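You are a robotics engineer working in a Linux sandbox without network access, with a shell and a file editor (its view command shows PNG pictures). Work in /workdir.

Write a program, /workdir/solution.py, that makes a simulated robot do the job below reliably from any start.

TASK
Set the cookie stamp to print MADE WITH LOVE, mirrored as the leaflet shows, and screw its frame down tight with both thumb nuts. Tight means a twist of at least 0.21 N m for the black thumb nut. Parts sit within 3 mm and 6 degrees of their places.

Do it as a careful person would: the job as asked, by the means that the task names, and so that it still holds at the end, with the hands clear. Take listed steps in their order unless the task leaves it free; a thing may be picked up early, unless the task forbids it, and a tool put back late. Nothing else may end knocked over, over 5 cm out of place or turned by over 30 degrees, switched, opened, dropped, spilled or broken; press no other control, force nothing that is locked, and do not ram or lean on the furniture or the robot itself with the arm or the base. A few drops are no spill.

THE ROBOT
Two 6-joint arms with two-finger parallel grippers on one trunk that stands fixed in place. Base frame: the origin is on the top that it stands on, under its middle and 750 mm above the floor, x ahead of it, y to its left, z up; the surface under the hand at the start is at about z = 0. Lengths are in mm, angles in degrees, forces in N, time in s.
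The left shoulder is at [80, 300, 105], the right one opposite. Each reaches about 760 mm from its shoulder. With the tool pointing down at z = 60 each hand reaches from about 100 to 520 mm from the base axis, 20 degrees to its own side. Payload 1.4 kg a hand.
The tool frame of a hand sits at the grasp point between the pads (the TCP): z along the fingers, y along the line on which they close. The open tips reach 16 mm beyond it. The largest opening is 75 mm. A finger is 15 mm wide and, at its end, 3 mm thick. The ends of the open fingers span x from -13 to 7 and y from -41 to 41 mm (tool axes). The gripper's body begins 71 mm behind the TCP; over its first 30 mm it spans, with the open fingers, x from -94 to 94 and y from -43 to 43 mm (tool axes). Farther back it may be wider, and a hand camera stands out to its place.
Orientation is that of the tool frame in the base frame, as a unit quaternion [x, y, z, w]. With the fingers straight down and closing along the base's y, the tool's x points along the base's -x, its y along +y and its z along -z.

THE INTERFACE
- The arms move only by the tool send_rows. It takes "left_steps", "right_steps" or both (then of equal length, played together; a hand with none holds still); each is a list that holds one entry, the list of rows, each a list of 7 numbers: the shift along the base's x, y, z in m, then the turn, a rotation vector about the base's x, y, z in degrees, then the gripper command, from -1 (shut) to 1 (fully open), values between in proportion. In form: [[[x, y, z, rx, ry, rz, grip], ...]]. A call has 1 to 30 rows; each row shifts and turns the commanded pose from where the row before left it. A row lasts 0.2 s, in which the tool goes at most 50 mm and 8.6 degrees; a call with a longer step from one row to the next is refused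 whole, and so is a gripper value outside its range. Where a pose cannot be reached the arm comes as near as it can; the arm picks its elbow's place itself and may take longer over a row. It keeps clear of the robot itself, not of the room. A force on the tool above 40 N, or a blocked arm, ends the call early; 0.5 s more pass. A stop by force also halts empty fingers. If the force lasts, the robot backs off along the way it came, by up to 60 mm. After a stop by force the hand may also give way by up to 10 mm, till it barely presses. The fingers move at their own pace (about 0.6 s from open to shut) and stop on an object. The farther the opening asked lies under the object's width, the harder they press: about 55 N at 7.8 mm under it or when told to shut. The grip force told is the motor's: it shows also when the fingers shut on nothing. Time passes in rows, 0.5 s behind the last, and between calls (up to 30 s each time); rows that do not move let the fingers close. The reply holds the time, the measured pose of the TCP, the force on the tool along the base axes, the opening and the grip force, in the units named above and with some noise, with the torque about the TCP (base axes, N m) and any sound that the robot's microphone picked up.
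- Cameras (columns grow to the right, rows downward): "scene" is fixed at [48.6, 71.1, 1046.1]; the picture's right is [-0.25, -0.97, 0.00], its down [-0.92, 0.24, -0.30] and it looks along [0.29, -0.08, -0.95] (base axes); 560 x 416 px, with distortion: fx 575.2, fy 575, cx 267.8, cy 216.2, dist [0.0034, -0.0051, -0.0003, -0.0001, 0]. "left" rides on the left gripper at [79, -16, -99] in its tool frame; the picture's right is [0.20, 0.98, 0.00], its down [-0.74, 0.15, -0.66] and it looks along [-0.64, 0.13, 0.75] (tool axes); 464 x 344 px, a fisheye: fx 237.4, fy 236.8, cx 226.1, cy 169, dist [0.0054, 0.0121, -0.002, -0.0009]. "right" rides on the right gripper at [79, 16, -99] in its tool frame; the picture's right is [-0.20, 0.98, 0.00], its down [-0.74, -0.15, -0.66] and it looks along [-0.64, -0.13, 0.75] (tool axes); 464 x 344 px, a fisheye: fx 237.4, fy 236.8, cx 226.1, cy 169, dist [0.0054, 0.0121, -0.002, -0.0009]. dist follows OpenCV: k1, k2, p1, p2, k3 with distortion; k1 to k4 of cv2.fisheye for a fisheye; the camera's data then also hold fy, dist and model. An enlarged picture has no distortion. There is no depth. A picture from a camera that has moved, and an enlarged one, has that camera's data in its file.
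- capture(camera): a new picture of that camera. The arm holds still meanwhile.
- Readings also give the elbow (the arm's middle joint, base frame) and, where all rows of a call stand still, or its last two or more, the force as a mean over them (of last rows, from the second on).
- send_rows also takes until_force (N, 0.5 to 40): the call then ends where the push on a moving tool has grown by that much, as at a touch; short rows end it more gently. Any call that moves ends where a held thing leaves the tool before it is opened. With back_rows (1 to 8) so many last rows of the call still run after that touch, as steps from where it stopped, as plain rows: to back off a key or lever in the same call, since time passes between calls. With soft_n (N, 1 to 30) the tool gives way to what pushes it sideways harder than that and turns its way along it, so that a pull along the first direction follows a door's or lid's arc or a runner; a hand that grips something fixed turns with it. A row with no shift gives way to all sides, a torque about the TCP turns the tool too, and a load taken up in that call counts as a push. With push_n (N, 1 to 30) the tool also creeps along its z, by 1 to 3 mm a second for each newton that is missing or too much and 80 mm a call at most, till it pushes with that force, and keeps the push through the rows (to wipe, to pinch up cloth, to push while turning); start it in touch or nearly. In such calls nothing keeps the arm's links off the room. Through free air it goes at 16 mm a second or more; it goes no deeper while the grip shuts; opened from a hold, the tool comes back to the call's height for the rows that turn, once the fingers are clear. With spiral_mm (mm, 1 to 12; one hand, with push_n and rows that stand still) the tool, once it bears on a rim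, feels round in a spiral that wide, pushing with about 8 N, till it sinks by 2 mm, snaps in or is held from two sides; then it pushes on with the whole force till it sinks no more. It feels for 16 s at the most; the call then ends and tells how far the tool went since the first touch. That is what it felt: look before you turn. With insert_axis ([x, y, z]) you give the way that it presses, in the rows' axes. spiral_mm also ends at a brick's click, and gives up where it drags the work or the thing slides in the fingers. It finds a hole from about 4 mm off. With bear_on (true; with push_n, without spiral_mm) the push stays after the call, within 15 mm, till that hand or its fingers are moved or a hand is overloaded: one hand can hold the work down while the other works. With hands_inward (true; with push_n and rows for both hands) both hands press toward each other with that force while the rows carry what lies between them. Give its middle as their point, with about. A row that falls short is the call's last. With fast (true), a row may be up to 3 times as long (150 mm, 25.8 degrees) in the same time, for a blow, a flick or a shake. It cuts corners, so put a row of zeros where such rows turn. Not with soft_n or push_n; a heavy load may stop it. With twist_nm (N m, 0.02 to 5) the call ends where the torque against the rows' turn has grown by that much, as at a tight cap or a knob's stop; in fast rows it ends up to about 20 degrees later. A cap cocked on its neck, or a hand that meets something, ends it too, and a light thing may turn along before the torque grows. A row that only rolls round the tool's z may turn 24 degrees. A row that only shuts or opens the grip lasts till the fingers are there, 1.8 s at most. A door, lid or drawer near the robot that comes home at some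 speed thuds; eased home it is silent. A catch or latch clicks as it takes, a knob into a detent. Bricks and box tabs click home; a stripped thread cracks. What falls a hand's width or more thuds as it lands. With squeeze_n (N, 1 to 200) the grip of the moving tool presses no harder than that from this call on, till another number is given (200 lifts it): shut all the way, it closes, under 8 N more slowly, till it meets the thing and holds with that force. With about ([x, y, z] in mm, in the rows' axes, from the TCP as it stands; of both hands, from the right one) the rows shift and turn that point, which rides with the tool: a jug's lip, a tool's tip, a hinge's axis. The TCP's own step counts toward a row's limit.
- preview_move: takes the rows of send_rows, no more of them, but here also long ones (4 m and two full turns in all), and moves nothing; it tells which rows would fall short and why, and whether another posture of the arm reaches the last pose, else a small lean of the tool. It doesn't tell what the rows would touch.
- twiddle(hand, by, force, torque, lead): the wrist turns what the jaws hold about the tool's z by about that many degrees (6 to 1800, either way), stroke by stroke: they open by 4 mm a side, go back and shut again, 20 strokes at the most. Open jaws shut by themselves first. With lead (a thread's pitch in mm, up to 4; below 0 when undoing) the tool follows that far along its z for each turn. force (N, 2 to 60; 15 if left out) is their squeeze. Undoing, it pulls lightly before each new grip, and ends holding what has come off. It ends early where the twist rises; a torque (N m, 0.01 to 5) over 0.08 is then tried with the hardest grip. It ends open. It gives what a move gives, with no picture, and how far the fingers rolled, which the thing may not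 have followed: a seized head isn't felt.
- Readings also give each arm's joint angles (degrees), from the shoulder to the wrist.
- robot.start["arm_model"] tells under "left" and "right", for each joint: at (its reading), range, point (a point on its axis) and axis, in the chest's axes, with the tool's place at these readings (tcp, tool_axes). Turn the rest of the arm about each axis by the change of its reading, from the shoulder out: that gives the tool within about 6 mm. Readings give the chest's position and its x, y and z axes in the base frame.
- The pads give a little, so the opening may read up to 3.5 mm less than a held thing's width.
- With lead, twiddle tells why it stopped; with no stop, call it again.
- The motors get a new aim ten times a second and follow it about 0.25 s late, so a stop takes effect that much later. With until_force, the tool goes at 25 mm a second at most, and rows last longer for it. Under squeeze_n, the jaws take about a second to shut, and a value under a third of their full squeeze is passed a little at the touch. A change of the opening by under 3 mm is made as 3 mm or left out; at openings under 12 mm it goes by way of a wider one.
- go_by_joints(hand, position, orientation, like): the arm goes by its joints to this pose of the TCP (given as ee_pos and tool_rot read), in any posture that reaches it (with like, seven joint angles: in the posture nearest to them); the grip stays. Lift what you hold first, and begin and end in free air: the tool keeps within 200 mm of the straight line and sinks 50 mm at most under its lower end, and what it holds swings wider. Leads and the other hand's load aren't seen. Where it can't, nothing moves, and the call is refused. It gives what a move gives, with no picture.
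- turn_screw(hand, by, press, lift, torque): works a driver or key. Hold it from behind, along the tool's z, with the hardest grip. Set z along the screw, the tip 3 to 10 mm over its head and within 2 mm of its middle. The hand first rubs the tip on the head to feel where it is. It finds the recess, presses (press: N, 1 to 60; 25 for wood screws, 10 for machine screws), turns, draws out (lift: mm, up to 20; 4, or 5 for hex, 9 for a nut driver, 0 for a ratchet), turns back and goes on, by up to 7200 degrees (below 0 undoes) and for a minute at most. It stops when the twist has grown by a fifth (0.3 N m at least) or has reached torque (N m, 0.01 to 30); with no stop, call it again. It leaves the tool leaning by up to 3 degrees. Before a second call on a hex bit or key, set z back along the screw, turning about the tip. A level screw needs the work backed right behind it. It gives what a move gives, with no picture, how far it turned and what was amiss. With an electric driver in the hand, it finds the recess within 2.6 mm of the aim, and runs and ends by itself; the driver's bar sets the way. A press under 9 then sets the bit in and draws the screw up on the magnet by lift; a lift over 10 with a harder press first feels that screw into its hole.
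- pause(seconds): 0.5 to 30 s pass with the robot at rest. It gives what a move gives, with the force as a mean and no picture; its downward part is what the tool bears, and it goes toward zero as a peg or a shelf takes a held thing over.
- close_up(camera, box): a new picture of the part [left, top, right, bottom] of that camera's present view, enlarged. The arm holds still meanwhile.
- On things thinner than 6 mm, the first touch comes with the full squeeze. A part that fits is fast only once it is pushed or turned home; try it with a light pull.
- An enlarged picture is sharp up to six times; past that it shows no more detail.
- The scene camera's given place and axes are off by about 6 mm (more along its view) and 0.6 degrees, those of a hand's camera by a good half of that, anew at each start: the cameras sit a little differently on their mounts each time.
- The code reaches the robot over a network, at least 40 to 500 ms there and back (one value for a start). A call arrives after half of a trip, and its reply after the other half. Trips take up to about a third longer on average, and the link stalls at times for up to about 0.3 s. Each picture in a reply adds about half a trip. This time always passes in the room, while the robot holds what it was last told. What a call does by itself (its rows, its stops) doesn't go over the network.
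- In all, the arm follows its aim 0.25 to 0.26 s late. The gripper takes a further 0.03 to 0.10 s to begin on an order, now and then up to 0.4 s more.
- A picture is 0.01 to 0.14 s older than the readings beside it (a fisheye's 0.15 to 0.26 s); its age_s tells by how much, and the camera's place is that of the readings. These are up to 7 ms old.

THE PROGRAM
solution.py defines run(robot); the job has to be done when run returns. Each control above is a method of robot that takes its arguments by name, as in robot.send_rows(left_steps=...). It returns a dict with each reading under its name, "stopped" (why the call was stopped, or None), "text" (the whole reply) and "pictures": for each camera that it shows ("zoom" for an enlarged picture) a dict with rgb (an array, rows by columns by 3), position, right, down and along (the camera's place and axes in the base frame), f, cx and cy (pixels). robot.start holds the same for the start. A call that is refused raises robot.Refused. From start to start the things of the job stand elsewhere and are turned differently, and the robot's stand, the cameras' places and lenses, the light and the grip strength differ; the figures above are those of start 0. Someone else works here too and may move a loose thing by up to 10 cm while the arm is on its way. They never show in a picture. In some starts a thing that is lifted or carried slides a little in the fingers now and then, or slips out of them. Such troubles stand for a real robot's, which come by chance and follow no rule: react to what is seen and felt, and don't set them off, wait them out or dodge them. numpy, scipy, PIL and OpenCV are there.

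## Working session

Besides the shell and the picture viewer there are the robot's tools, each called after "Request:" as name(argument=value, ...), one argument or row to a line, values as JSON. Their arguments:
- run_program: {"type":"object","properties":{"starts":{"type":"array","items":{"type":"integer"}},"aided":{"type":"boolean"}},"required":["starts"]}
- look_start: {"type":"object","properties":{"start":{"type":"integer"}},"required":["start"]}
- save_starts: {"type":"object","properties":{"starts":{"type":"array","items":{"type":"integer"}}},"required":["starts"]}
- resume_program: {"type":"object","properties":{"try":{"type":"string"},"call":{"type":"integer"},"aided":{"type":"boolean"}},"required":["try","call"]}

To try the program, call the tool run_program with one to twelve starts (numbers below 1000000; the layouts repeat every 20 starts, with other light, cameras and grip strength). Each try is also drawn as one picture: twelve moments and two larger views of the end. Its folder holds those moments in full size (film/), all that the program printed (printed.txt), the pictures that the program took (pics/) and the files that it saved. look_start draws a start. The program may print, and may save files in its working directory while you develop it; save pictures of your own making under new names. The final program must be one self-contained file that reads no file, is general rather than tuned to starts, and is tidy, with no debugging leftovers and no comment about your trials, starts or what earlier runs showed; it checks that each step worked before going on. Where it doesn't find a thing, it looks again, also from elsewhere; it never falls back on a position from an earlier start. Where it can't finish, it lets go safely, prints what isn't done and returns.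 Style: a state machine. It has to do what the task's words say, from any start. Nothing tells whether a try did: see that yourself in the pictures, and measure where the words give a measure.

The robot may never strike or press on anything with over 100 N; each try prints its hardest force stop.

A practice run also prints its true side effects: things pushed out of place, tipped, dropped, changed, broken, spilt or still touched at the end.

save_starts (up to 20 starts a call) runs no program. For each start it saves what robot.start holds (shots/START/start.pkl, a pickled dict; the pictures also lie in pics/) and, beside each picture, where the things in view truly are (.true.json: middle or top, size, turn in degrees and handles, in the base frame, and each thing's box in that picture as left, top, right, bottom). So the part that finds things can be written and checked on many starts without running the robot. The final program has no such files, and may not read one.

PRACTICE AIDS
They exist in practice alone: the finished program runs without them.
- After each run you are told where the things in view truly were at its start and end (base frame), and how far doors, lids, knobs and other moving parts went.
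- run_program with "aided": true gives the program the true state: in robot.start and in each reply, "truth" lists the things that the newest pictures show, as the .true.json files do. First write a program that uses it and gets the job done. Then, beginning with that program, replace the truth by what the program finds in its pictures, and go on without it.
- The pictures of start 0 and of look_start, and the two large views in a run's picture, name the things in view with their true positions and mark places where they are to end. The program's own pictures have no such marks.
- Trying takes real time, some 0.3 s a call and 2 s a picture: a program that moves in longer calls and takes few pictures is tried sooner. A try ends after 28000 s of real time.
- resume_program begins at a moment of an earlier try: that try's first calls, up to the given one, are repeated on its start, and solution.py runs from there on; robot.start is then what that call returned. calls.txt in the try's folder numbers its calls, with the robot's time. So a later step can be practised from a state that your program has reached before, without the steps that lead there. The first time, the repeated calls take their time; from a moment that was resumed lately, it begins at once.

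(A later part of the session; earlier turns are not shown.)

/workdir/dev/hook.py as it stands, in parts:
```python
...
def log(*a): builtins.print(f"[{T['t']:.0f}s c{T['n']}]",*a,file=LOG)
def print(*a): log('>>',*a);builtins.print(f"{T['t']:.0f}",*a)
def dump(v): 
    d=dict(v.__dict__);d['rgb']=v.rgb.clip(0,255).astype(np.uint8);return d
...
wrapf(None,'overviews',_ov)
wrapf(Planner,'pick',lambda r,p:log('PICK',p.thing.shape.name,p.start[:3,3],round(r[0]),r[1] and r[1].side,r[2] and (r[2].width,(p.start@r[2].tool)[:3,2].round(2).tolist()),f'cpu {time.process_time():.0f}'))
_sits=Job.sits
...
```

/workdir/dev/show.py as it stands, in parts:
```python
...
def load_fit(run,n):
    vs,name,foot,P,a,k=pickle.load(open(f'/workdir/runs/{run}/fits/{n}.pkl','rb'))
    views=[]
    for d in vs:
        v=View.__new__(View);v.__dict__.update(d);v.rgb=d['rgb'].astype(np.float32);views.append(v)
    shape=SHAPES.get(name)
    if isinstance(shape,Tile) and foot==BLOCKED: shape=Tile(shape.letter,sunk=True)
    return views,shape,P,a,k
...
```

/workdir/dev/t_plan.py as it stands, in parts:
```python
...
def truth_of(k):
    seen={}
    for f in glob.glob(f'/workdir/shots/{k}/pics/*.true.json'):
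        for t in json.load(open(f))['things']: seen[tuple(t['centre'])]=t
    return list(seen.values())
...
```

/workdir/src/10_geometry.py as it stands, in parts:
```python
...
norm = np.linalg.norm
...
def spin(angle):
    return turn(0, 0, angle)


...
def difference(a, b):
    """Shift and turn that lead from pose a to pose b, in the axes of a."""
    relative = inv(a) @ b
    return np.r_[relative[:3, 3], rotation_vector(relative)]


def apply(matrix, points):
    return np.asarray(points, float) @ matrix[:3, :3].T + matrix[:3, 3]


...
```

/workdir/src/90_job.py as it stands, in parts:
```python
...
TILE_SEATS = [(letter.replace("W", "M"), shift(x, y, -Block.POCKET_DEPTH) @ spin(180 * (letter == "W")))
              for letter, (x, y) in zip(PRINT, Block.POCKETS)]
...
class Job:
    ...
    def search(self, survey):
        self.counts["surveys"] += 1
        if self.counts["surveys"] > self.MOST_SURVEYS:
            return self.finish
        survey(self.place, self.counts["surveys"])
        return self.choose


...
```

```bash
cd /workdir && sed -i "s/round(r\[0\]),r\[1\] and/'%.0f'%r[0],r[1] and/" dev/hook.py && grep -n "STROKE\|SCREW\|Setback" runs/016_start9/log.txt | cut -c1-175 | sed -n 5,50p
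```

```text
734:[2160s c921] SCREW right 0 -215 -395
741:[2199s c933]   STROKE 179 of 180 False h -2.0 {'twist_nm': 0.15} [5.0, 3.0, 2.2] [0.03, -0.01, 0.01] block -153.8 [299.5 -60.4]
750:[2229s c945]   STROKE 179 of 180 False h -2.3 {'twist_nm': 0.15} [4.2, 4.9, 2.1] [-0.02, -0.01, 0.04] block -153.7 [301.  -60.9]
759:[2259s c957]   STROKE 179 of 180 False h -2.2 {'twist_nm': 0.15} [4.6, 2.2, 2.0] [-0.01, 0.0, 0.05] block -153.8 [300.2 -61.6]
768:[2289s c969]   STROKE 179 of 180 False h -2.0 {'twist_nm': 0.15} [3.5, 2.5, 2.0] [0.05, -0.07, 0.02] block -153.7 [301.3 -61.1]
773:[2309s c976]   STROKE 179 of 180 False h -1.6 {'twist_nm': 0.15} [5.4, 2.9, 2.1] [0.0, 0.02, 0.07] block -153.9 [298.5 -59.7]
778:[2328s c983]   STROKE 180 of 181 False h -1.1 {'twist_nm': 0.15} [3.6, 2.2, 1.6] [0.12, 0.02, 0.05] block -153.8 [298.9 -60.4]
783:[2348s c990]   STROKE 179 of 180 False h -1.5 {'twist_nm': 0.15} [3.3, 2.2, 2.3] [0.07, -0.01, 0.04] block -153.9 [298.6 -60.2]
788:[2368s c997]   STROKE 179 of 180 False h -1.2 {'twist_nm': 0.15} [4.7, 2.2, 1.4] [0.07, -0.01, 0.03] block -153.8 [298.3 -60.2]
793:[2388s c1004]   STROKE 180 of 181 False h -1.2 {'twist_nm': 0.15} [3.7, 2.7, 3.4] [0.07, 0.02, 0.06] block -153.8 [298.8 -60.1]
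798:[2407s c1011]   STROKE 179 of 180 False h -1.5 {'twist_nm': 0.15} [4.1, 3.3, 0.7] [0.0, -0.04, 0.06] block -153.8 [298.6 -60.2]
803:[2427s c1018]   STROKE 180 of 181 False h -1.9 {'twist_nm': 0.15} [4.1, 1.9, 2.5] [0.04, 0.0, 0.03] block -153.8 [298.5 -60.4]
808:[2446s c1025]   STROKE 178 of 179 False h -1.0 {'twist_nm': 0.15} [4.3, 3.1, 2.2] [0.02, 0.01, 0.05] block -153.8 [298.6 -60.2]
813:[2466s c1032]   STROKE 180 of 181 False h -1.4 {'twist_nm': 0.15} [4.3, 2.7, 1.6] [0.03, -0.02, 0.02] block -153.7 [299.  -60.2]
818:[2486s c1039]   STROKE 178 of 179 False h -1.3 {'twist_nm': 0.15} [4.4, 3.9, 2.0] [0.05, 0.03, 0.06] block -153.8 [298.8 -60. ]
823:[2506s c1046]   STROKE 180 of 181 False h -1.4 {'twist_nm': 0.15} [3.9, 3.8, 1.6] [0.0, -0.04, 0.02] block -153.8 [298.4 -60. ]
828:[2525s c1053]   STROKE 178 of 180 False h -1.6 {'twist_nm': 0.15} [3.7, 3.1, 2.3] [0.07, -0.04, 0.06] block -153.9 [298.5 -60.1]
833:[2545s c1060]   STROKE 180 of 181 False h -1.2 {'twist_nm': 0.15} [4.4, 2.9, 1.9] [0.01, 0.07, 0.03] block -153.8 [299.  -60.2]
838:[2564s c1067]   STROKE 179 of 180 False h -1.3 {'twist_nm': 0.15} [4.0, 2.5, 3.6] [0.04, -0.04, 0.02] block -153.8 [298.7 -59.9]
843:[2584s c1074]   STROKE 179 of 180 False h -1.2 {'twist_nm': 0.15} [3.1, 2.0, 2.2] [-0.01, -0.02, 0.04] block -153.8 [298.8 -60. ]
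848:[2604s c1081]   STROKE 179 of 180 False h -1.6 {'twist_nm': 0.15} [3.8, 3.3, 1.4] [0.05, -0.05, 0.02] block -153.8 [298.7 -60.2]
853:[2623s c1088]   STROKE 179 of 180 False h -1.4 {'twist_nm': 0.15} [3.4, 3.1, 1.8] [0.03, -0.04, 0.01] block -153.8 [298.7 -60.2]
858:[2643s c1095]   STROKE 180 of 181 False h -1.3 {'twist_nm': 0.15} [4.7, 3.4, 2.0] [0.01, 0.02, 0.05] block -154.0 [298.5 -60.5]
863:[2662s c1102]   STROKE 179 of 180 False h -1.3 {'twist_nm': 0.15} [3.2, 2.3, 3.1] [0.07, -0.01, 0.06] block -153.8 [299.  -60.4]
868:[2682s c1109]   STROKE 179 of 180 False h -1.1 {'twist_nm': 0.15} [4.0, 3.0, 1.8] [0.09, 0.01, 0.02] block -154.0 [298.8 -60.2]
873:[2702s c1116]   STROKE 180 of 181 False h -1.5 {'twist_nm': 0.15} [2.8, 3.2, 1.9] [0.04, -0.05, 0.05] block -153.8 [298.3 -60.2]
878:[2721s c1123]   STROKE 178 of 179 False h -1.5 {'twist_nm': 0.15} [3.5, 1.9, 1.5] [0.08, -0.05, 0.03] block -154.0 [298.2 -60. ]
883:[2741s c1130]   STROKE 180 of 181 False h -1.2 {'twist_nm': 0.15} [4.1, 4.1, 2.3] [0.02, -0.01, 0.04] block -153.8 [298.6 -60.3]
888:[2762s c1137]   STROKE 178 of 179 False h -1.7 {'twist_nm': 0.15} [4.3, 3.6, 3.1] [-0.02, 0.05, 0.02] block -153.6 [298.3 -60.3]
893:[2781s c1144]   STROKE 180 of 181 False h -1.2 {'twist_nm': 0.15} [3.2, 2.8, 2.5] [0.1, 0.03, 0.04] block -153.8 [298.4 -60.3]
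898:[2801s c1151]   STROKE 179 of 179 False h -1.4 {'twist_nm': 0.15} [3.8, 2.2, 2.0] [0.02, -0.01, 0.06] block -153.8 [298.2 -60.5]
903:[2820s c1158]   STROKE 181 of 182 False h -1.8 {'twist_nm': 0.15} [4.5, 2.6, 2.0] [0.06, -0.02, -0.01] block -153.8 [298.5 -60.2]
908:[2840s c1165]   STROKE 177 of 178 False h -1.7 {'twist_nm': 0.15} [4.1, 1.7, 2.3] [0.0, 0.01, 0.02] block -153.8 [298.3 -60.3]
913:[2860s c1172]   STROKE 181 of 181 False h -1.3 {'twist_nm': 0.15} [5.0, 3.5, 2.7] [0.01, 0.03, 0.04] block -153.8 [298.4 -60.4]
916:[2867s c1175] >> Setback: the thumb nut does not get tight.
923:[2894s c1186] SCREW right 0 -215 -395
930:[2929s c1196]   STROKE 179 of 180 False h -1.9 {'twist_nm': 0.15} [4.6, 4.4, 2.5] [0.0, 0.06, 0.04] block -153.8 [300.1 -61.7]
935:[2949s c1203]   STROKE 179 of 180 False h -1.1 {'twist_nm': 0.15} [4.8, 2.9, 2.7] [0.07, -0.03, 0.06] block -153.8 [299.3 -60.9]
940:[2969s c1210]   STROKE 180 of 180 False h -1.7 {'twist_nm': 0.15} [3.3, 2.6, 2.6] [0.07, -0.01, 0.04] block -153.9 [298.3 -60.1]
945:[2988s c1217]   STROKE 179 of 179 False h -1.0 {'twist_nm': 0.15} [5.1, 4.0, 1.6] [0.04, 0.05, 0.07] block -153.9 [298.4 -60.5]
950:[3008s c1224]   STROKE 180 of 181 False h -1.4 {'twist_nm': 0.15} [3.4, 3.4, 2.9] [0.05, -0.09, 0.05] block -153.9 [298.3 -59.9]
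955:[3028s c1231]   STROKE 179 of 180 False h -1.5 {'twist_nm': 0.15} [3.8, 2.7, 2.4] [0.03, -0.02, 0.07] block -153.8 [298.6 -60.3]
960:[3047s c1238]   STROKE 180 of 181 False h -1.2 {'twist_nm': 0.15} [3.5, 3.2, 2.5] [0.03, 0.04, 0.07] block -153.9 [298.7 -59.9]
965:[3067s c1245]   STROKE 179 of 180 False h -2.3 {'twist_nm': 0.15} [4.4, 3.1, 2.2] [0.04, -0.04, 0.07] block -153.8 [299.  -60.2]
970:[3087s c1252]   STROKE 180 of 181 False h -1.2 {'twist_nm': 0.15} [5.2, 4.4, 2.2] [0.04, -0.02, 0.03] block -154.0 [298.5 -60. ]
975:[3106s c1259]   STROKE 180 of 180 False h -1.3 {'twist_nm': 0.15} [4.2, 3.1, 0.8] [0.01, 0.02, 0.03] block -153.8 [298.8 -60.2]
```

```bash
cd /workdir && grep -n "STROKE\|SCREW\|Setback: the [lrf]\|is tight" runs/016_start5/log.txt | cut -d: -f2- | sed 's/twist_nm/tw/;s/push_n/p/' | cut -c1-150 | tail -42
```

```text
[3616s c1682] SCREW right 0 -245 -425
[3644s c1692]   STROKE 135 of 136 False h 6.1 {'tw': 0.15} [3.3, 1.4, -0.1] [0.0, -0.1, 0.04] block -49.7 [329.8 -22.6]
[3674s c1704]   STROKE 179 of 180 False h 5.5 {'tw': 0.15} [2.9, 1.3, 1.0] [0.02, -0.11, 0.06] block -49.6 [330.  -22.2]
[3694s c1711]   STROKE 179 of 180 False h 5.5 {'tw': 0.15} [3.1, 1.1, 1.9] [0.05, -0.15, 0.04] block -49.7 [329.4 -21.2]
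[3714s c1718]   STROKE 180 of 181 False h 4.6 {'tw': 0.15} [3.3, 2.5, 2.1] [-0.03, -0.07, 0.04] block -49.6 [329.5 -21.1]
[3734s c1725]   STROKE 179 of 180 False h 4.6 {'tw': 0.15} [3.2, 2.6, 1.3] [0.0, -0.08, 0.06] block -49.7 [329.4 -21.2]
[3757s c1732]   STROKE 180 of 181 False h 3.9 {'tw': 0.15} [3.8, 1.9, 0.8] [0.04, -0.05, 0.07] block -49.7 [329.2 -21.1]
[3778s c1739]   STROKE 179 of 180 False h 3.1 {'tw': 0.15} [3.3, 1.5, 1.5] [0.02, -0.09, 0.04] block -49.6 [329.  -20.9]
[3799s c1746]   STROKE 179 of 180 False h 2.7 {'tw': 0.15} [3.5, 1.1, 1.4] [-0.03, -0.15, 0.06] block -49.8 [329.1 -21.4]
[3820s c1753]   STROKE 179 of 180 False h 2.3 {'tw': 0.15} [3.5, 0.8, 1.0] [-0.05, -0.16, 0.03] block -49.8 [329.2 -21. ]
[3840s c1760]   STROKE 180 of 180 False h 1.5 {'tw': 0.15} [4.0, 1.8, 0.6] [-0.05, -0.1, 0.12] block -49.8 [329.2 -21.2]
[3862s c1767]   STROKE 180 of 180 False h 0.0 {'tw': 0.15} [3.2, 2.4, 1.6] [-0.11, -0.11, 0.02] block -49.7 [328.9 -21.2]
[3883s c1774]   STROKE 179 of 180 False h -0.5 {'tw': 0.15} [3.5, 1.8, 1.5] [-0.03, -0.17, 0.07] block -49.8 [329.2 -21. ]
[3899s c1779] >> Setback: the right arm stopped in row 20 (right hand): the held thing left the tool.
[3910s c1786] SCREW right 0 -225 -405
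[3933s c1795]   STROKE 5 of 161 True h -0.6 {'tw': 0.15} [2.6, 4.0, 3.0] [-0.09, 0.0, -0.28] block -50.4 [328.1 -22.3]
[3962s c1808]   STROKE 31 of 36 False h -1.0 {'tw': 0.36, 'p': 8} [-3.1, -1.1, 9.4] [-0.25, 0.2, 0.76] block -50.6 [328.6 -22.3]
[3991s c1820] >> Setback: the fingers do not get around the thumb nut.
[4021s c1831] SCREW right 0 -225 -405
[4051s c1842]   STROKE 6 of 127 True h 0.5 {'tw': 0.15} [3.2, 3.8, 2.5] [-0.04, 0.02, -0.03] block -50.6 [328. -22.]
[4078s c1854]   STROKE 18 of 36 True h 0.7 {'tw': 0.36, 'p': 8} [0.4, 1.4, 2.5] [-0.02, 0.11, -0.04] block -50.6 [327.8 -22.1]
[4080s c1855] >> The thumb nut is tight.
[4628s c2162] SCREW left 0 -315 -495
[4658s c2172]   STROKE 173 of 173 False h 5.8 {'tw': 0.15} [1.2, -3.9, 2.7] [0.03, -0.01, 0.06] block -51.5 [328.1 -21. ]
[4680s c2179]   STROKE 179 of 180 False h 5.7 {'tw': 0.15} [1.9, -2.8, 2.6] [0.0, 0.05, 0.07] block -51.3 [328.7 -20.5]
[4702s c2186]   STROKE 179 of 181 False h 4.8 {'tw': 0.15} [0.9, -2.2, 1.9] [-0.23, -0.08, 0.05] block -51.3 [328.8 -20.6]
[4723s c2193]   STROKE 179 of 180 False h 5.2 {'tw': 0.15} [0.9, -3.0, 1.2] [-0.09, -0.03, 0.05] block -51.4 [329.  -20.5]
[4745s c2200]   STROKE 181 of 182 False h 4.2 {'tw': 0.15} [0.9, -1.6, 2.9] [-0.08, -0.01, 0.07] block -51.5 [328.8 -20.4]
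[4767s c2207]   STROKE 178 of 179 False h 3.9 {'tw': 0.15} [0.6, -2.9, 2.3] [-0.16, -0.05, 0.08] block -51.5 [328.7 -20.5]
[4787s c2214]   STROKE 181 of 181 False h 2.9 {'tw': 0.15} [0.3, -1.9, 2.3] [-0.1, 0.03, 0.09] block -51.4 [329.  -20.6]
[4808s c2221]   STROKE 178 of 180 False h 2.3 {'tw': 0.15} [0.5, -1.4, 2.5] [-0.17, -0.09, 0.06] block -51.5 [328.9 -20.5]
[4829s c2228]   STROKE 180 of 181 False h 2.6 {'tw': 0.15} [0.5, -1.4, 2.7] [-0.18, -0.05, 0.05] block -51.5 [328.8 -20.3]
[4852s c2235]   STROKE 179 of 180 False h 2.5 {'tw': 0.15} [1.0, -1.4, 2.5] [-0.11, -0.11, 0.05] block -51.4 [329.3 -20.4]
[4873s c2242]   STROKE 180 of 180 False h 1.9 {'tw': 0.15} [2.4, -2.7, 1.6] [0.1, 0.01, 0.08] block -51.5 [329.  -20.5]
[4893s c2249]   STROKE 179 of 180 False h 1.1 {'tw': 0.15} [0.6, -2.0, 2.7] [-0.1, -0.08, 0.12] block -51.7 [328.8 -20.3]
[4907s c2256]   STROKE 10 of 181 True h 1.0 {'tw': 0.15} [2.6, -0.6, 2.5] [-0.05, 0.0, -0.21] block -51.5 [329.  -20.1]
[4920s c2263]   STROKE 28 of 36 False h 1.0 {'tw': 0.36, 'p': 8} [-2.1, 3.0, 9.9] [0.14, 0.14, 0.67] block -51.7 [328.8 -20.6]
[4954s c2278]   STROKE 7 of 36 True h 4.7 {'tw': 0.36, 'p': 14} [1.0, -1.1, 2.3] [0.11, -0.02, -0.07] block -51.8 [329.2 -22.1]
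[4956s c2279] >> The thumb nut is tight.
[4992s c2296] >> Setback: the frame is not seen in the fingers.
[4997s c2298] >> Setback: the right arm stopped in row 9 (right hand): the held thing left the tool.
```

```bash
cd /workdir && grep -h "call" runs/016_start*/log.txt | sed 's/^\[[^]]*\]//' | sed 's/[0-9][0-9.]*/N/g' | cut -c1-260 | sort | uniq -c | sort -rn | head -12; grep -n "nut" runs/016_start9/log.txt | sed -n 1,48p | cut -d: -f2- | cut -c1-140
```

```text
      6    call send_rows stopped in row N (left hand): the torque grew by the amount asked; the commanded pose is now the measured one ['stopped in row N (left hand): the torque grew by the amount asked; the commanded pose is now the measured one']
      3  Traceback (most recent call last):
      3    call send_rows stopped in row N (right hand): the torque grew by the amount asked; the commanded pose is now the measured one ['stopped in row N (right hand): the torque grew by the amount asked; the commanded pose is now the measured one']
      2    call send_rows stopped in row N (right hand): the held thing left the tool; the commanded pose is now the measured one ['stopped in row N (right hand): the held thing left the tool; the commanded pose is now the measured one']
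      1    call send_rows stopped in row N (left hand): the force on the tool passed its limit at N N (the readings are from after the stop); the commanded pose is now the measured one ['stopped in row N (left hand): the force on the tool passed its limit at N N (the 
[273s c120]     fit#57 thumb nut 0.98/274 [ 283.3 -397.3   13.4] yaw 34.3 lean 175.8
[290s c125]     fit#58 thumb nut 0.36/386 [ 236.2 -523.2    7.2] yaw -136.6 lean 67.4
[303s c130]     fit#59 thumb nut 0.30/285 [ 328.  -551.8   10.9] yaw -53.4 lean 87.5
[316s c134]     fit#60 thumb nut 0.21/288 [ 330.8 -558.3   -2. ] yaw 19.0 lean 163.5
[329s c139]     fit#61 thumb nut 0.33/397 [ 377.4 -584.9   16.9] yaw -173.0 lean 71.6
[342s c143]     fit#62 thumb nut 0.25/339 [ 355.  -591.2   14.1] yaw 165.7 lean 119.5
[374s c153]     fit#66 thumb nut 0.38/260 [ 282.  -189.5    7.9] yaw -0.4 lean 172.0
[390s c158]     fit#67 thumb nut 0.40/368 [410.6 105.5  -1.6] yaw -85.8 lean 64.3
[410s c164]     fit#68 thumb nut 0.43/372 [ 314.9 -559.7   13.7] yaw 36.0 lean 79.3
[422s c168]     fit#69 thumb nut 0.47/282 [ 280.4 -586.1   12.3] yaw 25.2 lean 87.2
[1502s c705] PICK thumb nut [ 283.3 -397.3   13.4] 367 right (24.4, [0.47, 0.37, -0.8]) cpu 63
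[1526s c709]     fit#249 thumb nut 0.92/142 [ 280.9 -398.2   10.3] yaw 34.6 lean 172.3
[1526s c710] >> Setback: the thumb nut needs another grasp.
[1526s c710] PICK thumb nut [ 280.9 -398.2   10.3] 853 right (28, [-0.13, 0.01, -0.99]) cpu 68
[1545s c714]     fit#250 thumb nut 0.95/139 [ 281.2 -397.4   11.2] yaw 34.5 lean 178.0
[1563s c721]     fit#251 thumb nut 1.00/81 [ 282.6 -398.4   47.9] yaw 34.5 lean 178.4
[1598s c734]     fit#252 thumb nut 1.00/297 [190.9  18.3   3.7] yaw -0.1 lean 178.8
[1598s c734] PICK thumb nut [ 280.4 -586.1   12.3] 342 right (28, [-0.05, -0.09, -1.0]) cpu 74
[1618s c738]     fit#253 thumb nut 0.26/109 [ 275.8 -568.2   15. ] yaw 41.0 lean 89.1
[1618s c738] >> Setback: the thumb nut is not where it was.
[1655s c749]     fit#258 thumb nut 0.35/301 [411.9 108.1  15.1] yaw 11.3 lean 96.8
[1673s c755]     fit#259 thumb nut 0.00/0 [0. 0. 0.] yaw 0.0 lean 0.0
[1686s c759]     fit#260 thumb nut 0.43/424 [ 292.6 -572.4   28.5] yaw -163.3 lean 56.0
[1686s c759] PICK thumb nut [190.9  18.3   3.7] 379 left (24.4, [-0.26, -0.42, -0.87]) cpu 89
[1709s c763]     fit#261 thumb nut 1.00/111 [192.9  17.7   3.4] yaw -0.9 lean 178.8
[1719s c768]     fit#262 thumb nut 1.00/74 [192.8  17.   40.3] yaw -1.1 lean 179.5
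[1756s c781]     fit#263 thumb nut 0.77/378 [156.3  18.6  13.2] yaw -7.7 lean 84.4
[1756s c781] PICK thumb nut [156.3  18.6  13.2] 70 right (28, [-0.02, 0.57, -0.82]) cpu 94
[1779s c786]     fit#264 thumb nut 0.88/205 [155.   23.9  15.1] yaw 7.1 lean 92.3
[1779s c787] >> Setback: the thumb nut needs another grasp.
[1779s c787] PICK thumb nut [155.   23.9  15.1] 78 right (28, [-0.03, 0.53, -0.84]) cpu 96
[1789s c790]     fit#265 thumb nut 0.88/206 [155.2  23.5  14.8] yaw 8.3 lean 92.5
[1798s c795]     fit#266 thumb nut 0.78/148 [156.5  24.6  57.5] yaw 8.9 lean 92.9
[1834s c807]     fit#267 thumb nut 0.94/284 [218.4  18.4   1.5] yaw -0.1 lean 174.6
[1834s c807] PICK thumb nut [218.4  18.4   1.5] 854 right (24.4, [0.03, -0.09, -1.0]) cpu 104
[1849s c810]     fit#268 thumb nut 1.00/139 [218.2  16.3   1.1] yaw 0.0 lean 179.8
[1867s c817]     fit#269 thumb nut 1.00/57 [216.9  17.4  32.9] yaw 0.2 lean 179.1
[1900s c830]     fit#270 thumb nut 0.89/288 [191.8  20.1   1.5] yaw 1.1 lean 171.6
[1900s c830] PICK thumb nut [191.8  20.1   1.5] 864 left (24.4, [0.03, 0.14, -0.99]) cpu 114
[1922s c834]     fit#271 thumb nut 0.97/150 [192.5  17.6   1. ] yaw -0.9 lean 179.3
[1932s c839]     fit#272 thumb nut 1.00/62 [191.1  17.6  35.6] yaw -1.8 lean 179.6
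[1965s c852]     fit#273 thumb nut 0.95/297 [189.9  20.5   0.7] yaw 59.5 lean 176.9
[1965s c852] PICK thumb nut [189.9  20.5   0.7] 857 right (28, [-0.0, 0.05, -1.0]) cpu 125
[1988s c856]     fit#274 thumb nut 0.97/136 [186.6  23.    1.6] yaw 60.5 lean 178.9
[2006s c863]     fit#275 thumb nut 1.00/79 [187.8  21.5  33.9] yaw 60.5 lean 179.3
[2038s c875]     fit#276 thumb nut 1.00/295 [190.9  18.6   1.1] yaw -0.5 lean 178.5
[2038s c875] PICK thumb nut [190.9  18.6   1.1] 853 right (24.4, [-0.01, 0.02, -1.0]) cpu 137
[2055s c878]     fit#277 thumb nut 0.94/145 [191.4  19.4   1.4] yaw -0.5 lean 178.6
```

View /workdir/runs/016_start9/film.png

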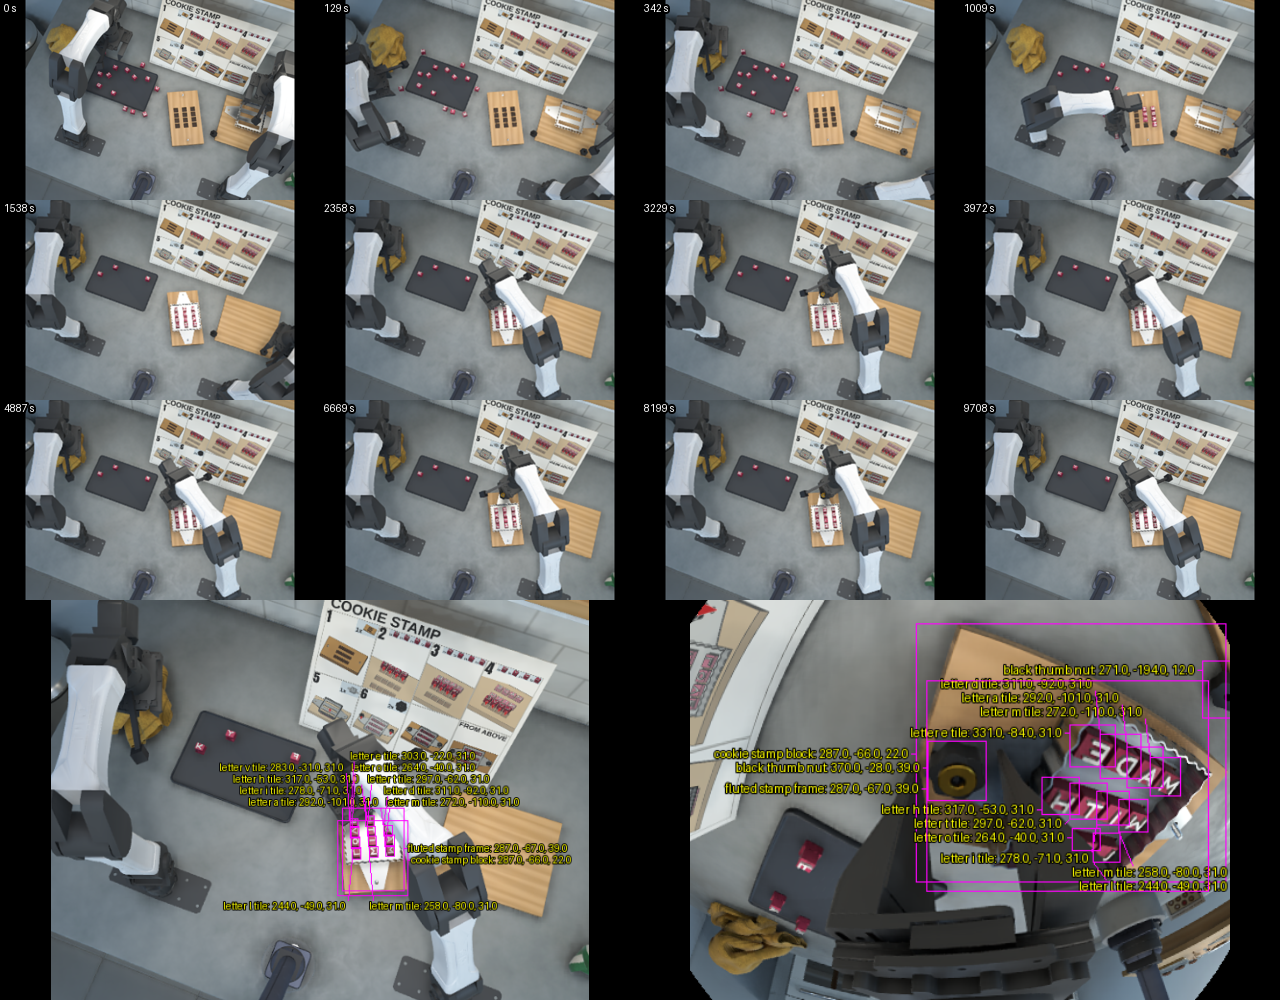

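```bash
cd /workdir
for k in 1 3 5 6 18; do echo "== $k"; grep "fit.* thumb nut" runs/016_start$k/log.txt | head -9 | cut -c1-110 | sed 's/^\[[^]]*\] *//;s/thumb nut//'; done; python dev/show.py a.png 016_start9:57,66,69,67
```

```text
== 1
fit#48  0.98/274 [ 285.6 -301.8   12.9] yaw 66.1 lean 176.1
fit#49  0.40/399 [ 336.2 -115.5   17.5] yaw -144.1 lean 78.9
fit#50  0.00/0 [0. 0. 0.] yaw 0.0 lean 0.0
fit#51  0.06/315 [161.9 166.7  15.6] yaw -152.9 lean 88.8
fit#52  0.04/302 [357.4 248.3  20.5] yaw 88.8 lean 42.3
fit#56  0.42/405 [396.6  64.2  15.8] yaw -86.8 lean 63.9
fit#57  0.37/408 [583.6 169.7  23.3] yaw -65.5 lean 47.0
fit#58  0.93/379 [ 274.7 -480.9   24.2] yaw -174.4 lean 1.2
fit#440  0.95/155 [ 282.9 -301.2   11.9] yaw 67.0 lean 172.8
== 3
fit#43  0.95/250 [ 310.6 -425.    12.7] yaw 30.2 lean 175.6
fit#44  0.98/291 [ 279.6 -264.7   10.9] yaw 2.0 lean 178.6
== 5
fit#47  0.98/255 [ 285.  -289.2   13.1] yaw -11.7 lean 173.8
fit#48  0.92/291 [ 398.5 -223.9   11.6] yaw 41.2 lean 179.3
fit#435  0.97/170 [ 283.9 -290.5   11.5] yaw -12.2 lean 173.9
fit#436  1.00/88 [ 284.  -289.1   50.9] yaw -12.5 lean 176.2
fit#437  0.71/309 [195.5 -14.4  11. ] yaw -149.1 lean 91.1
fit#438  0.99/168 [ 396.2 -224.2    9.3] yaw 41.4 lean 175.4
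fit#439  0.89/138 [ 397.6 -224.7   10.5] yaw 41.2 lean 179.3
fit#440  1.00/81 [ 396.4 -226.4   42.6] yaw 41.3 lean 178.0
fit#441  0.99/284 [165.8  19.4   6.9] yaw -0.1 lean 177.3
== 6
fit#48  0.87/393 [ 289.5 -316.3   16.4] yaw 131.5 lean 48.8
fit#49  0.39/332 [ 415.2 -174.5    6.4] yaw -135.9 lean 118.1
fit#50  0.03/302 [ 242.9 -111.    15.7] yaw 173.8 lean 88.4
fit#51  0.02/385 [215.7  13.7  18.6] yaw -44.9 lean 41.1
fit#52  0.00/0 [0. 0. 0.] yaw 0.0 lean 0.0
fit#53  0.27/304 [ 334.8 -543.8   12.1] yaw 1.3 lean 77.9
fit#54  0.33/413 [ 338.8 -550.6   18.9] yaw -93.6 lean 52.2
fit#55  0.41/369 [ 379.3 -584.2   22.3] yaw -175.2 lean 71.6
fit#56  0.22/443 [ 421.6 -577.    15.9] yaw -57.5 lean 69.1
== 18
fit#43  0.79/330 [ 499.1 -397.     9. ] yaw -174.4 lean 100.6
fit#44  0.25/234 [ 533.4 -431.8   20.7] yaw -21.3 lean 77.0
fit#45  0.30/398 [ 394.2 -588.7   19.1] yaw -118.3 lean 54.3
fit#46  0.44/398 [ 366.4 -593.8   16.1] yaw 178.0 lean 72.3
fit#47  0.98/293 [ 305.7 -280.1   12.3] yaw 39.0 lean 175.7
```

View /workdir/view/a.png

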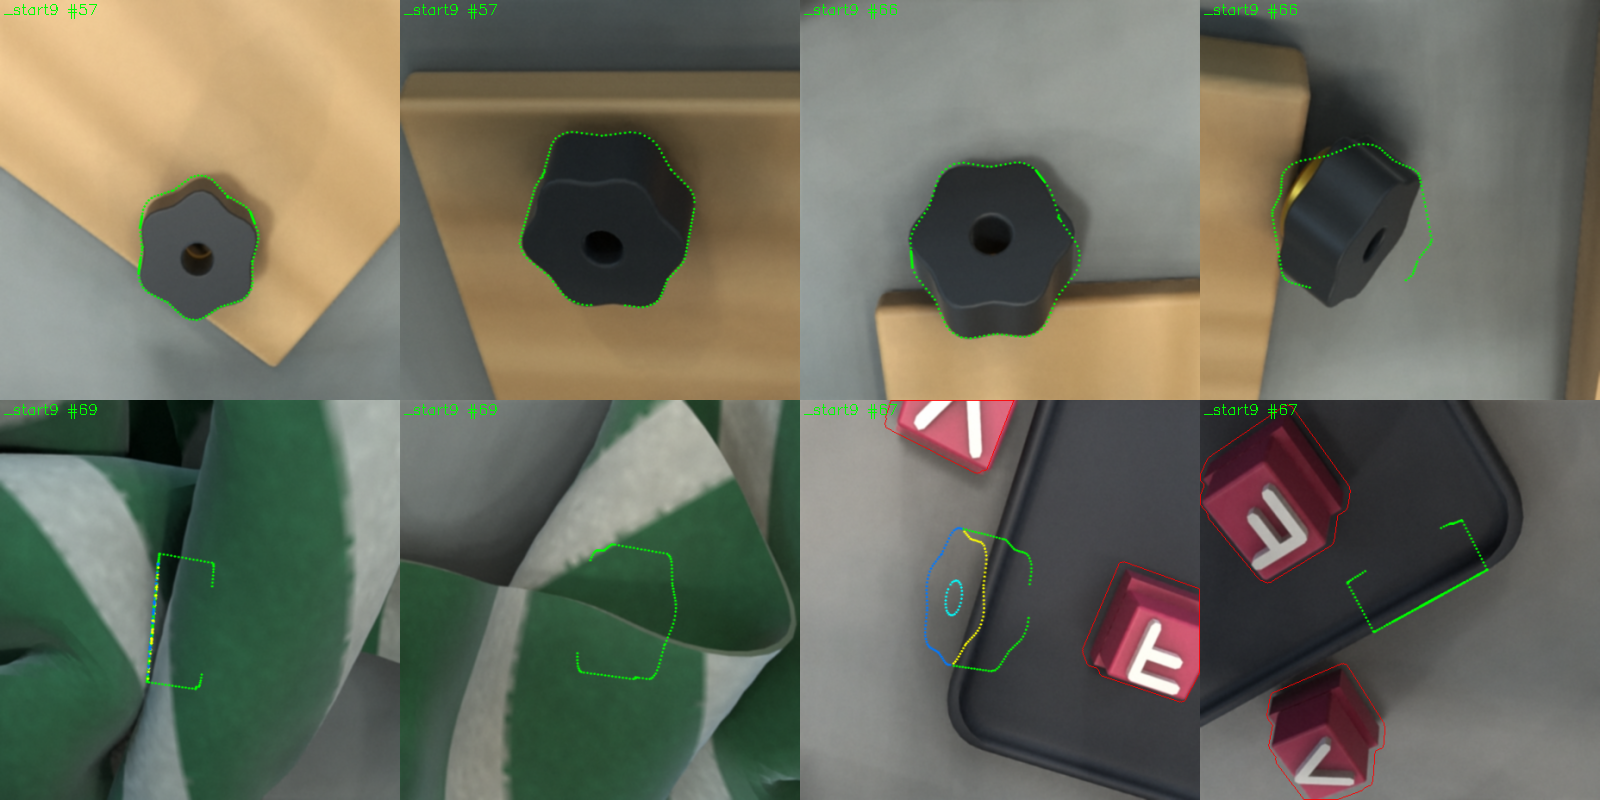

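```bash
cd /workdir && python - <<'E'
import sys;sys.path.insert(0,'dev')
from t_plan import *
for k in range(20): print(k,[(t['centre'],t['tilt']) for t in truth_of(k) if 'nut' in t['name'] and (t['tilt'] or t['centre'][2]<17)],end=' ')
E
grep "overviews" runs/016_start18/log.txt | head -4;  python dev/show.py a.png 016_start18:43 016_start6:48,49 016_start5:437
```

```text
0 [] 1 [] 2 [] 3 [] 4 [] 5 [] 6 [([294.0, -319.0, 12.0], 52)] 7 [] 8 [([284.0, -209.0, 8.0], 0)] 9 [([271.0, -194.0, 12.0], 46)] 10 [] 11 [([281.0, -192.0, 8.0], 0)] 12 [([287.0, -150.0, 11.0], 33)] 13 [] 14 [] 15 [([284.0, -315.0, 10.0], 27)] 16 [([299.0, -139.0, 10.0], 23)] 17 [] 18 [([298.0, -214.0, 13.0], 50)] 19 [([243.0, -242.0, 12.0], 48)] [6s c3] overviews # 1
[103s c54] overviews # 25
[162s c89] overviews # 40
```

View /workdir/view/a.png

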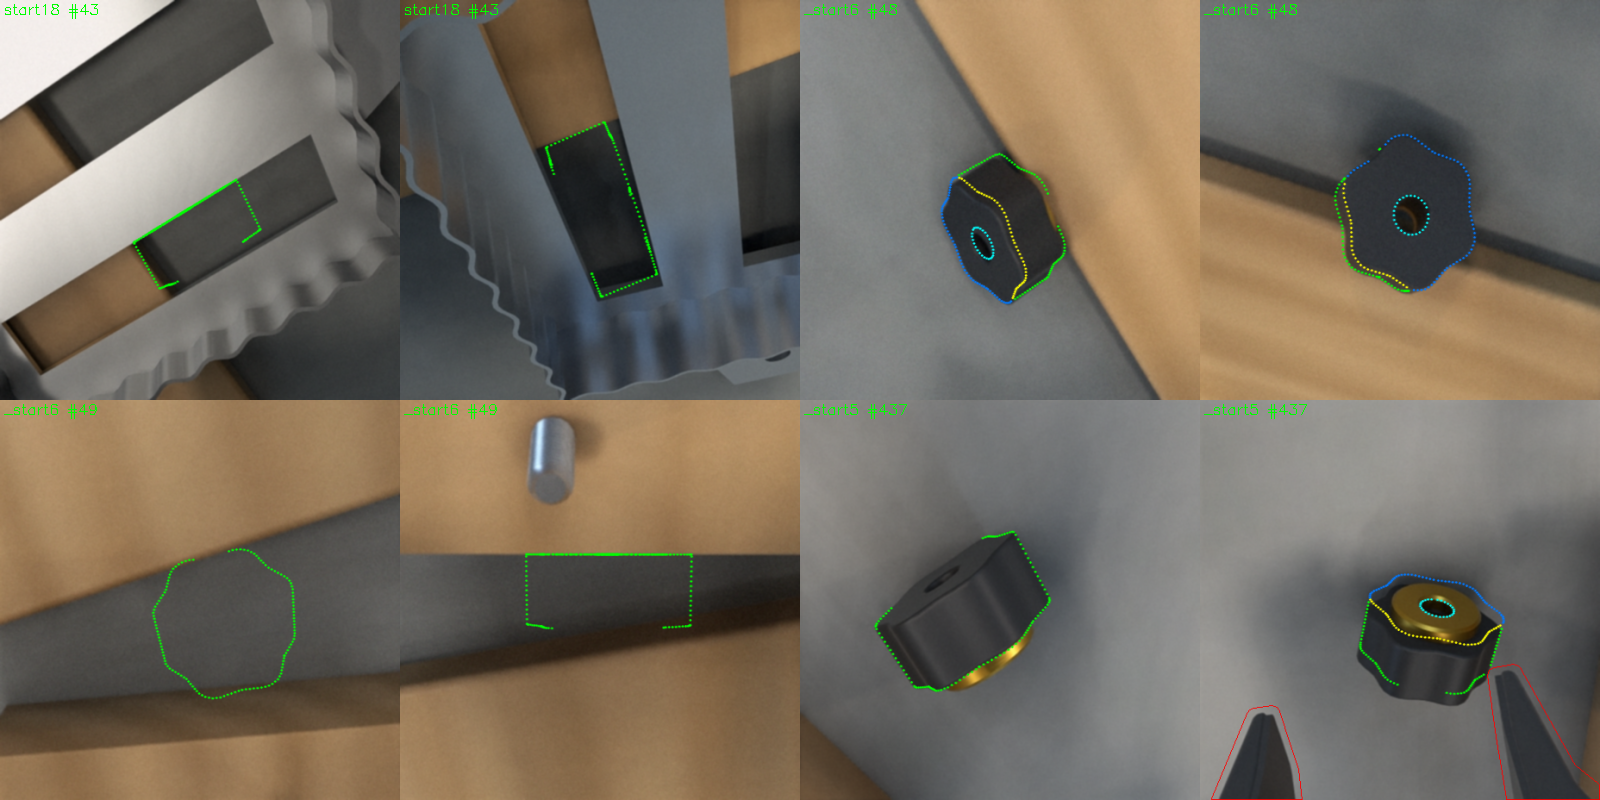

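```bash
cd /workdir && grep -n "fit.*frame\|fit.*board" runs/016_start18/log.txt | cut -c1-110; awk '/\[6[89][0-9]s|\[7[0-9][0-9]s|\[8[0-4][0-9]s/' runs/016_start1/log.txt | grep -v "held vs\|settle\|block" | cut -c1-135 | head -40
```

```text
44:[162s c89]     fit#41 board 0.81/391 [ 397.6 -330.8   -0.7] yaw -95.1 lean 1.0
45:[168s c91]     fit#42 frame 0.60/593 [ 496.1 -367.7    9.4] yaw -12.7 lean 6.2
[680s c324]     lined up [ 0.   0.3  0.  -0.2  0.1 -0.2]
[684s c326]     touch_down above aim -0.5
[686s c327]     grip (23,) 23.0 tool [ 292.9 -131.1   48. ] F [-0.4  0.1  0. ]
[688s c330]     fit#116 tile A 0.96/180 [ 293.6 -130.1   20.9] yaw -126.4 lean 0.8
[688s c330]   RESULT tile A [ 1.9  0.1  2.   0.9  0.5 -0.8]
[688s c330] STATE 330
[688s c330] PICK tile M [437.7 270.5  -3. ] 48 left (13.7, [-0.01, -0.0, -1.0]) cpu 36
[700s c334]     fit#117 tile M 0.97/235 [436.9 267.8  -0.1] yaw 1.0 lean 0.4
[710s c338]     grip (0, 25) 13.3 tool [435.2 266.8  30.5] F [ 1.2 -0.7  0.1]
[712s c340]     fit#118 tile M 0.86/121 [436.  267.4  26. ] yaw 1.2 lean 1.8
[730s c347]     touch_down above aim 3.7
[732s c348]     grip (23,) 23.0 tool [190.3 -17.1  33.6] F [0.4 0.1 0.8]
[734s c350]     fit#119 tile M 0.93/254 [188.6 -17.8   2.7] yaw -120.9 lean 0.5
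[734s c350] STATE 350
[734s c350] PICK tile M [188.6 -17.8   2.7] 19 right (13.7, [0.17, 0.29, -0.94]) cpu 36
[750s c354]     fit#120 tile M 0.93/251 [190.3 -16.5   2.5] yaw -120.7 lean 1.7
[760s c358]     grip (0, 25) 13.3 tool [186.9 -22.9  30.9] F [-0.9 -0.6  0.3]
[762s c360]     fit#121 tile M 0.80/111 [190.9 -17.1  35.1] yaw -120.5 lean 1.5
[770s c363]     fit#122 tile M 0.72/104 [ 281.  -147.2   55.9] yaw -126.4 lean 3.7
[775s c366]     fit#124 tile M 0.71/108 [ 283.8 -145.1   29.5] yaw -126.4 lean 2.7
[783s c373]     lined up [ 1.  -0.   0.   0.2 -0.1 -0.4]
[787s c375]     touch_down above aim 1.6
[789s c376]     grip (23,) 23.0 tool [ 278.7 -151.1   48.2] F [-0.3 -0.5 -0.4]
[791s c379]     fit#129 tile M 0.89/201 [ 280.5 -147.5   21.1] yaw -125.5 lean 1.4
[791s c379] >> Setback: the tile M does not sit right.
[794s c381] overviews # 130
[799s c385] overviews # 132
[799s c385] STATE 385
[799s c385] PICK tile M [ 279.8 -148.8   21.2] 23 right (13.7, [0.22, 0.29, -0.93]) cpu 39
[807s c389]     fit#134 tile M 0.96/191 [ 279.8 -148.1   21.1] yaw -125.4 lean 1.1
[822s c393]     grip (0, 25) 13.3 tool [ 277.  -152.1   50.7] F [ 0.7  0.2 -0.1]
[824s c395]     fit#135 tile M 0.73/120 [ 282.7 -145.2   51.9] yaw -127.7 lean 2.1
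[830s c398]     fit#136 tile M 0.76/121 [ 283.9 -145.8   52.4] yaw -126.2 lean 0.8
[834s c401]     fit#138 tile M 0.74/117 [ 281.2 -146.6   34.4] yaw -124.0 lean 1.4
[838s c405]     lined up [ 0.3  0.3 -0.  -0.2 -0.1  0. ]
[843s c407]     touch_down above aim 2.4
[844s c408]     grip (23,) 23.0 tool [ 278.9 -152.    53. ] F [-0.1 -0.3  0.3]
[846s c411]     fit#142 tile M 0.86/203 [ 280.  -147.9   21.3] yaw -125.7 lean 1.1
[846s c411] >> Setback: the tile M does not sit right.
```

```bash
cd /workdir && cat > dev/a_bias.py <<'E'
import sys; sys.path.insert(0,'/workdir/dev')
from show import *
import re
items=[]
for run in ['016_start1','016_start3','016_start5','016_start6','016_start9','016_start18']:
    B=None;prev=''
    for l in open(f'/workdir/runs/{run}/log.txt'):
        m=re.search(r'fit#(\d+) (block|tile \w) ([\d.]+)/',l)
        if m and m[2]=='block': B=int(m[1])
        if m and m[2]!='block': last=int(m[1])
        if 'RESULT tile' in l:
            vb,_,PB,_,_=load_fit(run,B);vs,shape,P,_,_=load_fit(run,last)
            seats=[PB@s@spin(a) for L,s in TILE_SEATS for a in(0,180) if L==shape.letter]
            S=min(seats,key=lambda s:norm(difference(s,P)))
            items.append((run,vs[0],shape.letter,S,P))
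pickle.dump([(r,v.__dict__,l,S,P) for r,v,l,S,P in items],open('/workdir/data/seated.pkl','wb'))
import collections
by=collections.defaultdict(list)
for r,v,l,S,P in items:
    c=apply(S,[0,0,20]);ray=c-v.eye;d=norm(ray);e=apply(P,[0,0,20])-c
    ec=e@v.camera[:3,:3];al=e@ray/d
    by[r].append([d,al,100*al/d,*(e-al*ray/d)@v.camera[:3,:2]])
for r,x in by.items(): print(r,len(x),np.mean(x,0),np.std(x,0))
E
mkdir -p data; python dev/a_bias.py
```

```text
016_start1 13 [159.18  -1.39  -0.88   0.07  -0.13] [4.39 1.07 0.69 0.3  0.22]
016_start3 6 [168.6   -0.71  -0.42  -0.02   0.02] [4.92 0.45 0.28 0.27 0.2 ]
016_start5 12 [158.72  -1.63  -1.03   0.11  -0.02] [4.86 0.75 0.48 0.2  0.2 ]
016_start6 14 [154.28  -1.36  -0.89   0.01  -0.22] [3.76 1.02 0.66 0.17 0.2 ]
016_start9 12 [156.47  -0.57  -0.36   0.02  -0.04] [3.3  1.05 0.67 0.23 0.14]
016_start18 3 [168.69  -0.97  -0.57   0.01  -0.06] [6.95 0.68 0.41 0.07 0.16]
```

```bash
cd /workdir && awk -F'[[s]' '$2>=747 && $2<=1690' runs/016_start5/log.txt | grep "PICK\|Setback\|overv\|things" | cut -c1-135 | head -24;  awk -F'[[s]' '$2>=747 && $2<=1000' runs/016_start5/log.txt | grep "fit#\|grip\|touch" | cut -c1-110 | head -24
```

```text
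[747s c408] PICK tile with its letter hidden [290.7 261.6   6.6] 88 left (18.0, [0.51, 0.11, -0.86]) cpu 25
[805s c432] PICK tile with its letter hidden [185.1 -30.4  10.9] 75 left (18.0, [-0.21, -0.46, -0.86]) cpu 28
[862s c456] PICK tile with its letter hidden [184.7 -30.5  10.1] 75 left (18.0, [-0.22, -0.41, -0.89]) cpu 30
[919s c480] PICK tile with its letter hidden [184.2 -30.   10.8] 76 left (18.0, [-0.2, -0.43, -0.88]) cpu 33
[976s c504] PICK tile with its letter hidden [183.8 -29.5  12. ] 74 left (18.0, [-0.21, -0.46, -0.86]) cpu 35
[1033s c528] PICK tile with its letter hidden [184.1 -31.4  11.3] 75 left (18.0, [-0.21, -0.46, -0.86]) cpu 38
[1086s c551] PICK tile with its letter hidden [182.8 -32.7  11.1] 74 left (18.0, [-0.2, -0.46, -0.87]) cpu 40
[1143s c575] PICK tile with its letter hidden [185.2 -29.8  10.6] 75 left (18.0, [-0.19, -0.45, -0.87]) cpu 43
[1195s c598] PICK tile with its letter hidden [183.9 -31.1  11.1] 73 left (18.0, [-0.22, -0.43, -0.87]) cpu 45
[1252s c622] PICK tile with its letter hidden [185.2 -32.1  11. ] 75 left (18.0, [-0.2, -0.44, -0.87]) cpu 48
[1317s c648] PICK tile with its letter hidden [185.6 -31.   10.5] 74 left (18.0, [-0.24, -0.41, -0.88]) cpu 50
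[1370s c671] PICK tile with its letter hidden [185.6 -32.   10.7] 74 left (18.0, [-0.21, -0.42, -0.88]) cpu 52
[1427s c695] PICK tile with its letter hidden [183.2 -30.9  10.9] 74 left (18.0, [-0.21, -0.44, -0.87]) cpu 55
[1488s c720] PICK tile with its letter hidden [185.5 -31.1  10.6] 75 left (18.0, [-0.19, -0.43, -0.88]) cpu 57
[1540s c743] PICK tile with its letter hidden [184.1 -30.1  11. ] 75 left (18.0, [-0.24, -0.42, -0.87]) cpu 59
[1592s c766] PICK tile with its letter hidden [184.6 -30.   10.5] 74 left (18.0, [-0.24, -0.41, -0.88]) cpu 62
[1642s c785] PICK tile D [165.5  26.2  -0.2] 15 right (13.7, [0.09, 0.15, -0.99]) cpu 62
[1688s c808] PICK tile H [405.  128.1  -3.7] 29 left (13.7, [0.18, -0.0, -0.98]) cpu 63
[747s c407]     fit#142 block 1.00/492 [328.9 -21.5  27.9] yaw -50.6 lean 0.2
[747s c408]     fit#143 tile M 0.95/191 [375.1 -23.8  20.5] yaw -50.3 lean 0.7
[757s c411]     fit#144 tile with its letter hidden 0.97/151 [291.4 260.2   8.9] yaw 42.4 lean 91.1
[763s c414]     grip (0, 25) 17.3 tool [279.3 258.5  22.1] F [ 1.  -0.1 -0.2]
[766s c416]     fit#145 tile with its letter hidden 0.71/85 [291.9 259.9  47.4] yaw 5.3 lean 104.1
[786s c423]     touch_down above aim 5.9
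[787s c424]     grip (27,) 27.4 tool [187.4 -23.4  26.2] F [-0.6  1.3 -0.3]
[793s c427]     fit#146 tile with its letter hidden 0.54/153 [188.3 -25.3  -8.5] yaw 61.8 lean 2.9
[802s c430]     fit#147 tile with its letter hidden 0.53/152 [193.1 -19.2  -6.5] yaw 59.1 lean 5.7
[805s c432]     fit#148 tile with its letter hidden 0.58/190 [187.3 -21.3   8.6] yaw 61.1 lean 4.8
[805s c432]     fit#149 tile with its letter hidden 0.96/464 [185.1 -30.4  10.9] yaw -31.2 lean 90.1
[816s c435]     fit#150 tile with its letter hidden 0.96/147 [183.5 -31.   10.2] yaw -142.0 lean 90.9
[826s c439]     grip (0, 25) 17.3 tool [188.8 -21.2  23.9] F [-0.1 -0.4  0.8]
[829s c441]     fit#151 tile with its letter hidden 0.78/90 [185.1 -30.7  45.2] yaw -131.0 lean 99.3
[842s c447]     touch_down above aim 5.6
[844s c448]     grip (27,) 27.4 tool [186.6 -23.   25.7] F [ 0.2 -0.6  0.7]
[849s c451]     fit#152 tile with its letter hidden 0.56/156 [186.2 -24.7  -8.9] yaw 56.7 lean 2.9
[858s c454]     fit#153 tile with its letter hidden 0.55/162 [191.8 -20.2  -4.8] yaw 56.5 lean 6.0
[862s c456]     fit#154 tile with its letter hidden 0.58/191 [188.  -21.4   7.5] yaw 56.3 lean 3.7
[862s c456]     fit#155 tile with its letter hidden 0.89/478 [184.7 -30.5  10.1] yaw 27.5 lean 87.6
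[873s c459]     fit#156 tile with its letter hidden 0.97/175 [184.  -30.7  10. ] yaw -133.3 lean 91.1
[883s c463]     grip (0, 25) 17.3 tool [189.6 -21.9  23.2] F [ 1.1 -0.7 -0.2]
[885s c465]     fit#157 tile with its letter hidden 0.80/86 [185.1 -30.3  46.9] yaw -132.9 lean 99.7
[899s c471]     touch_down above aim 5.4
```

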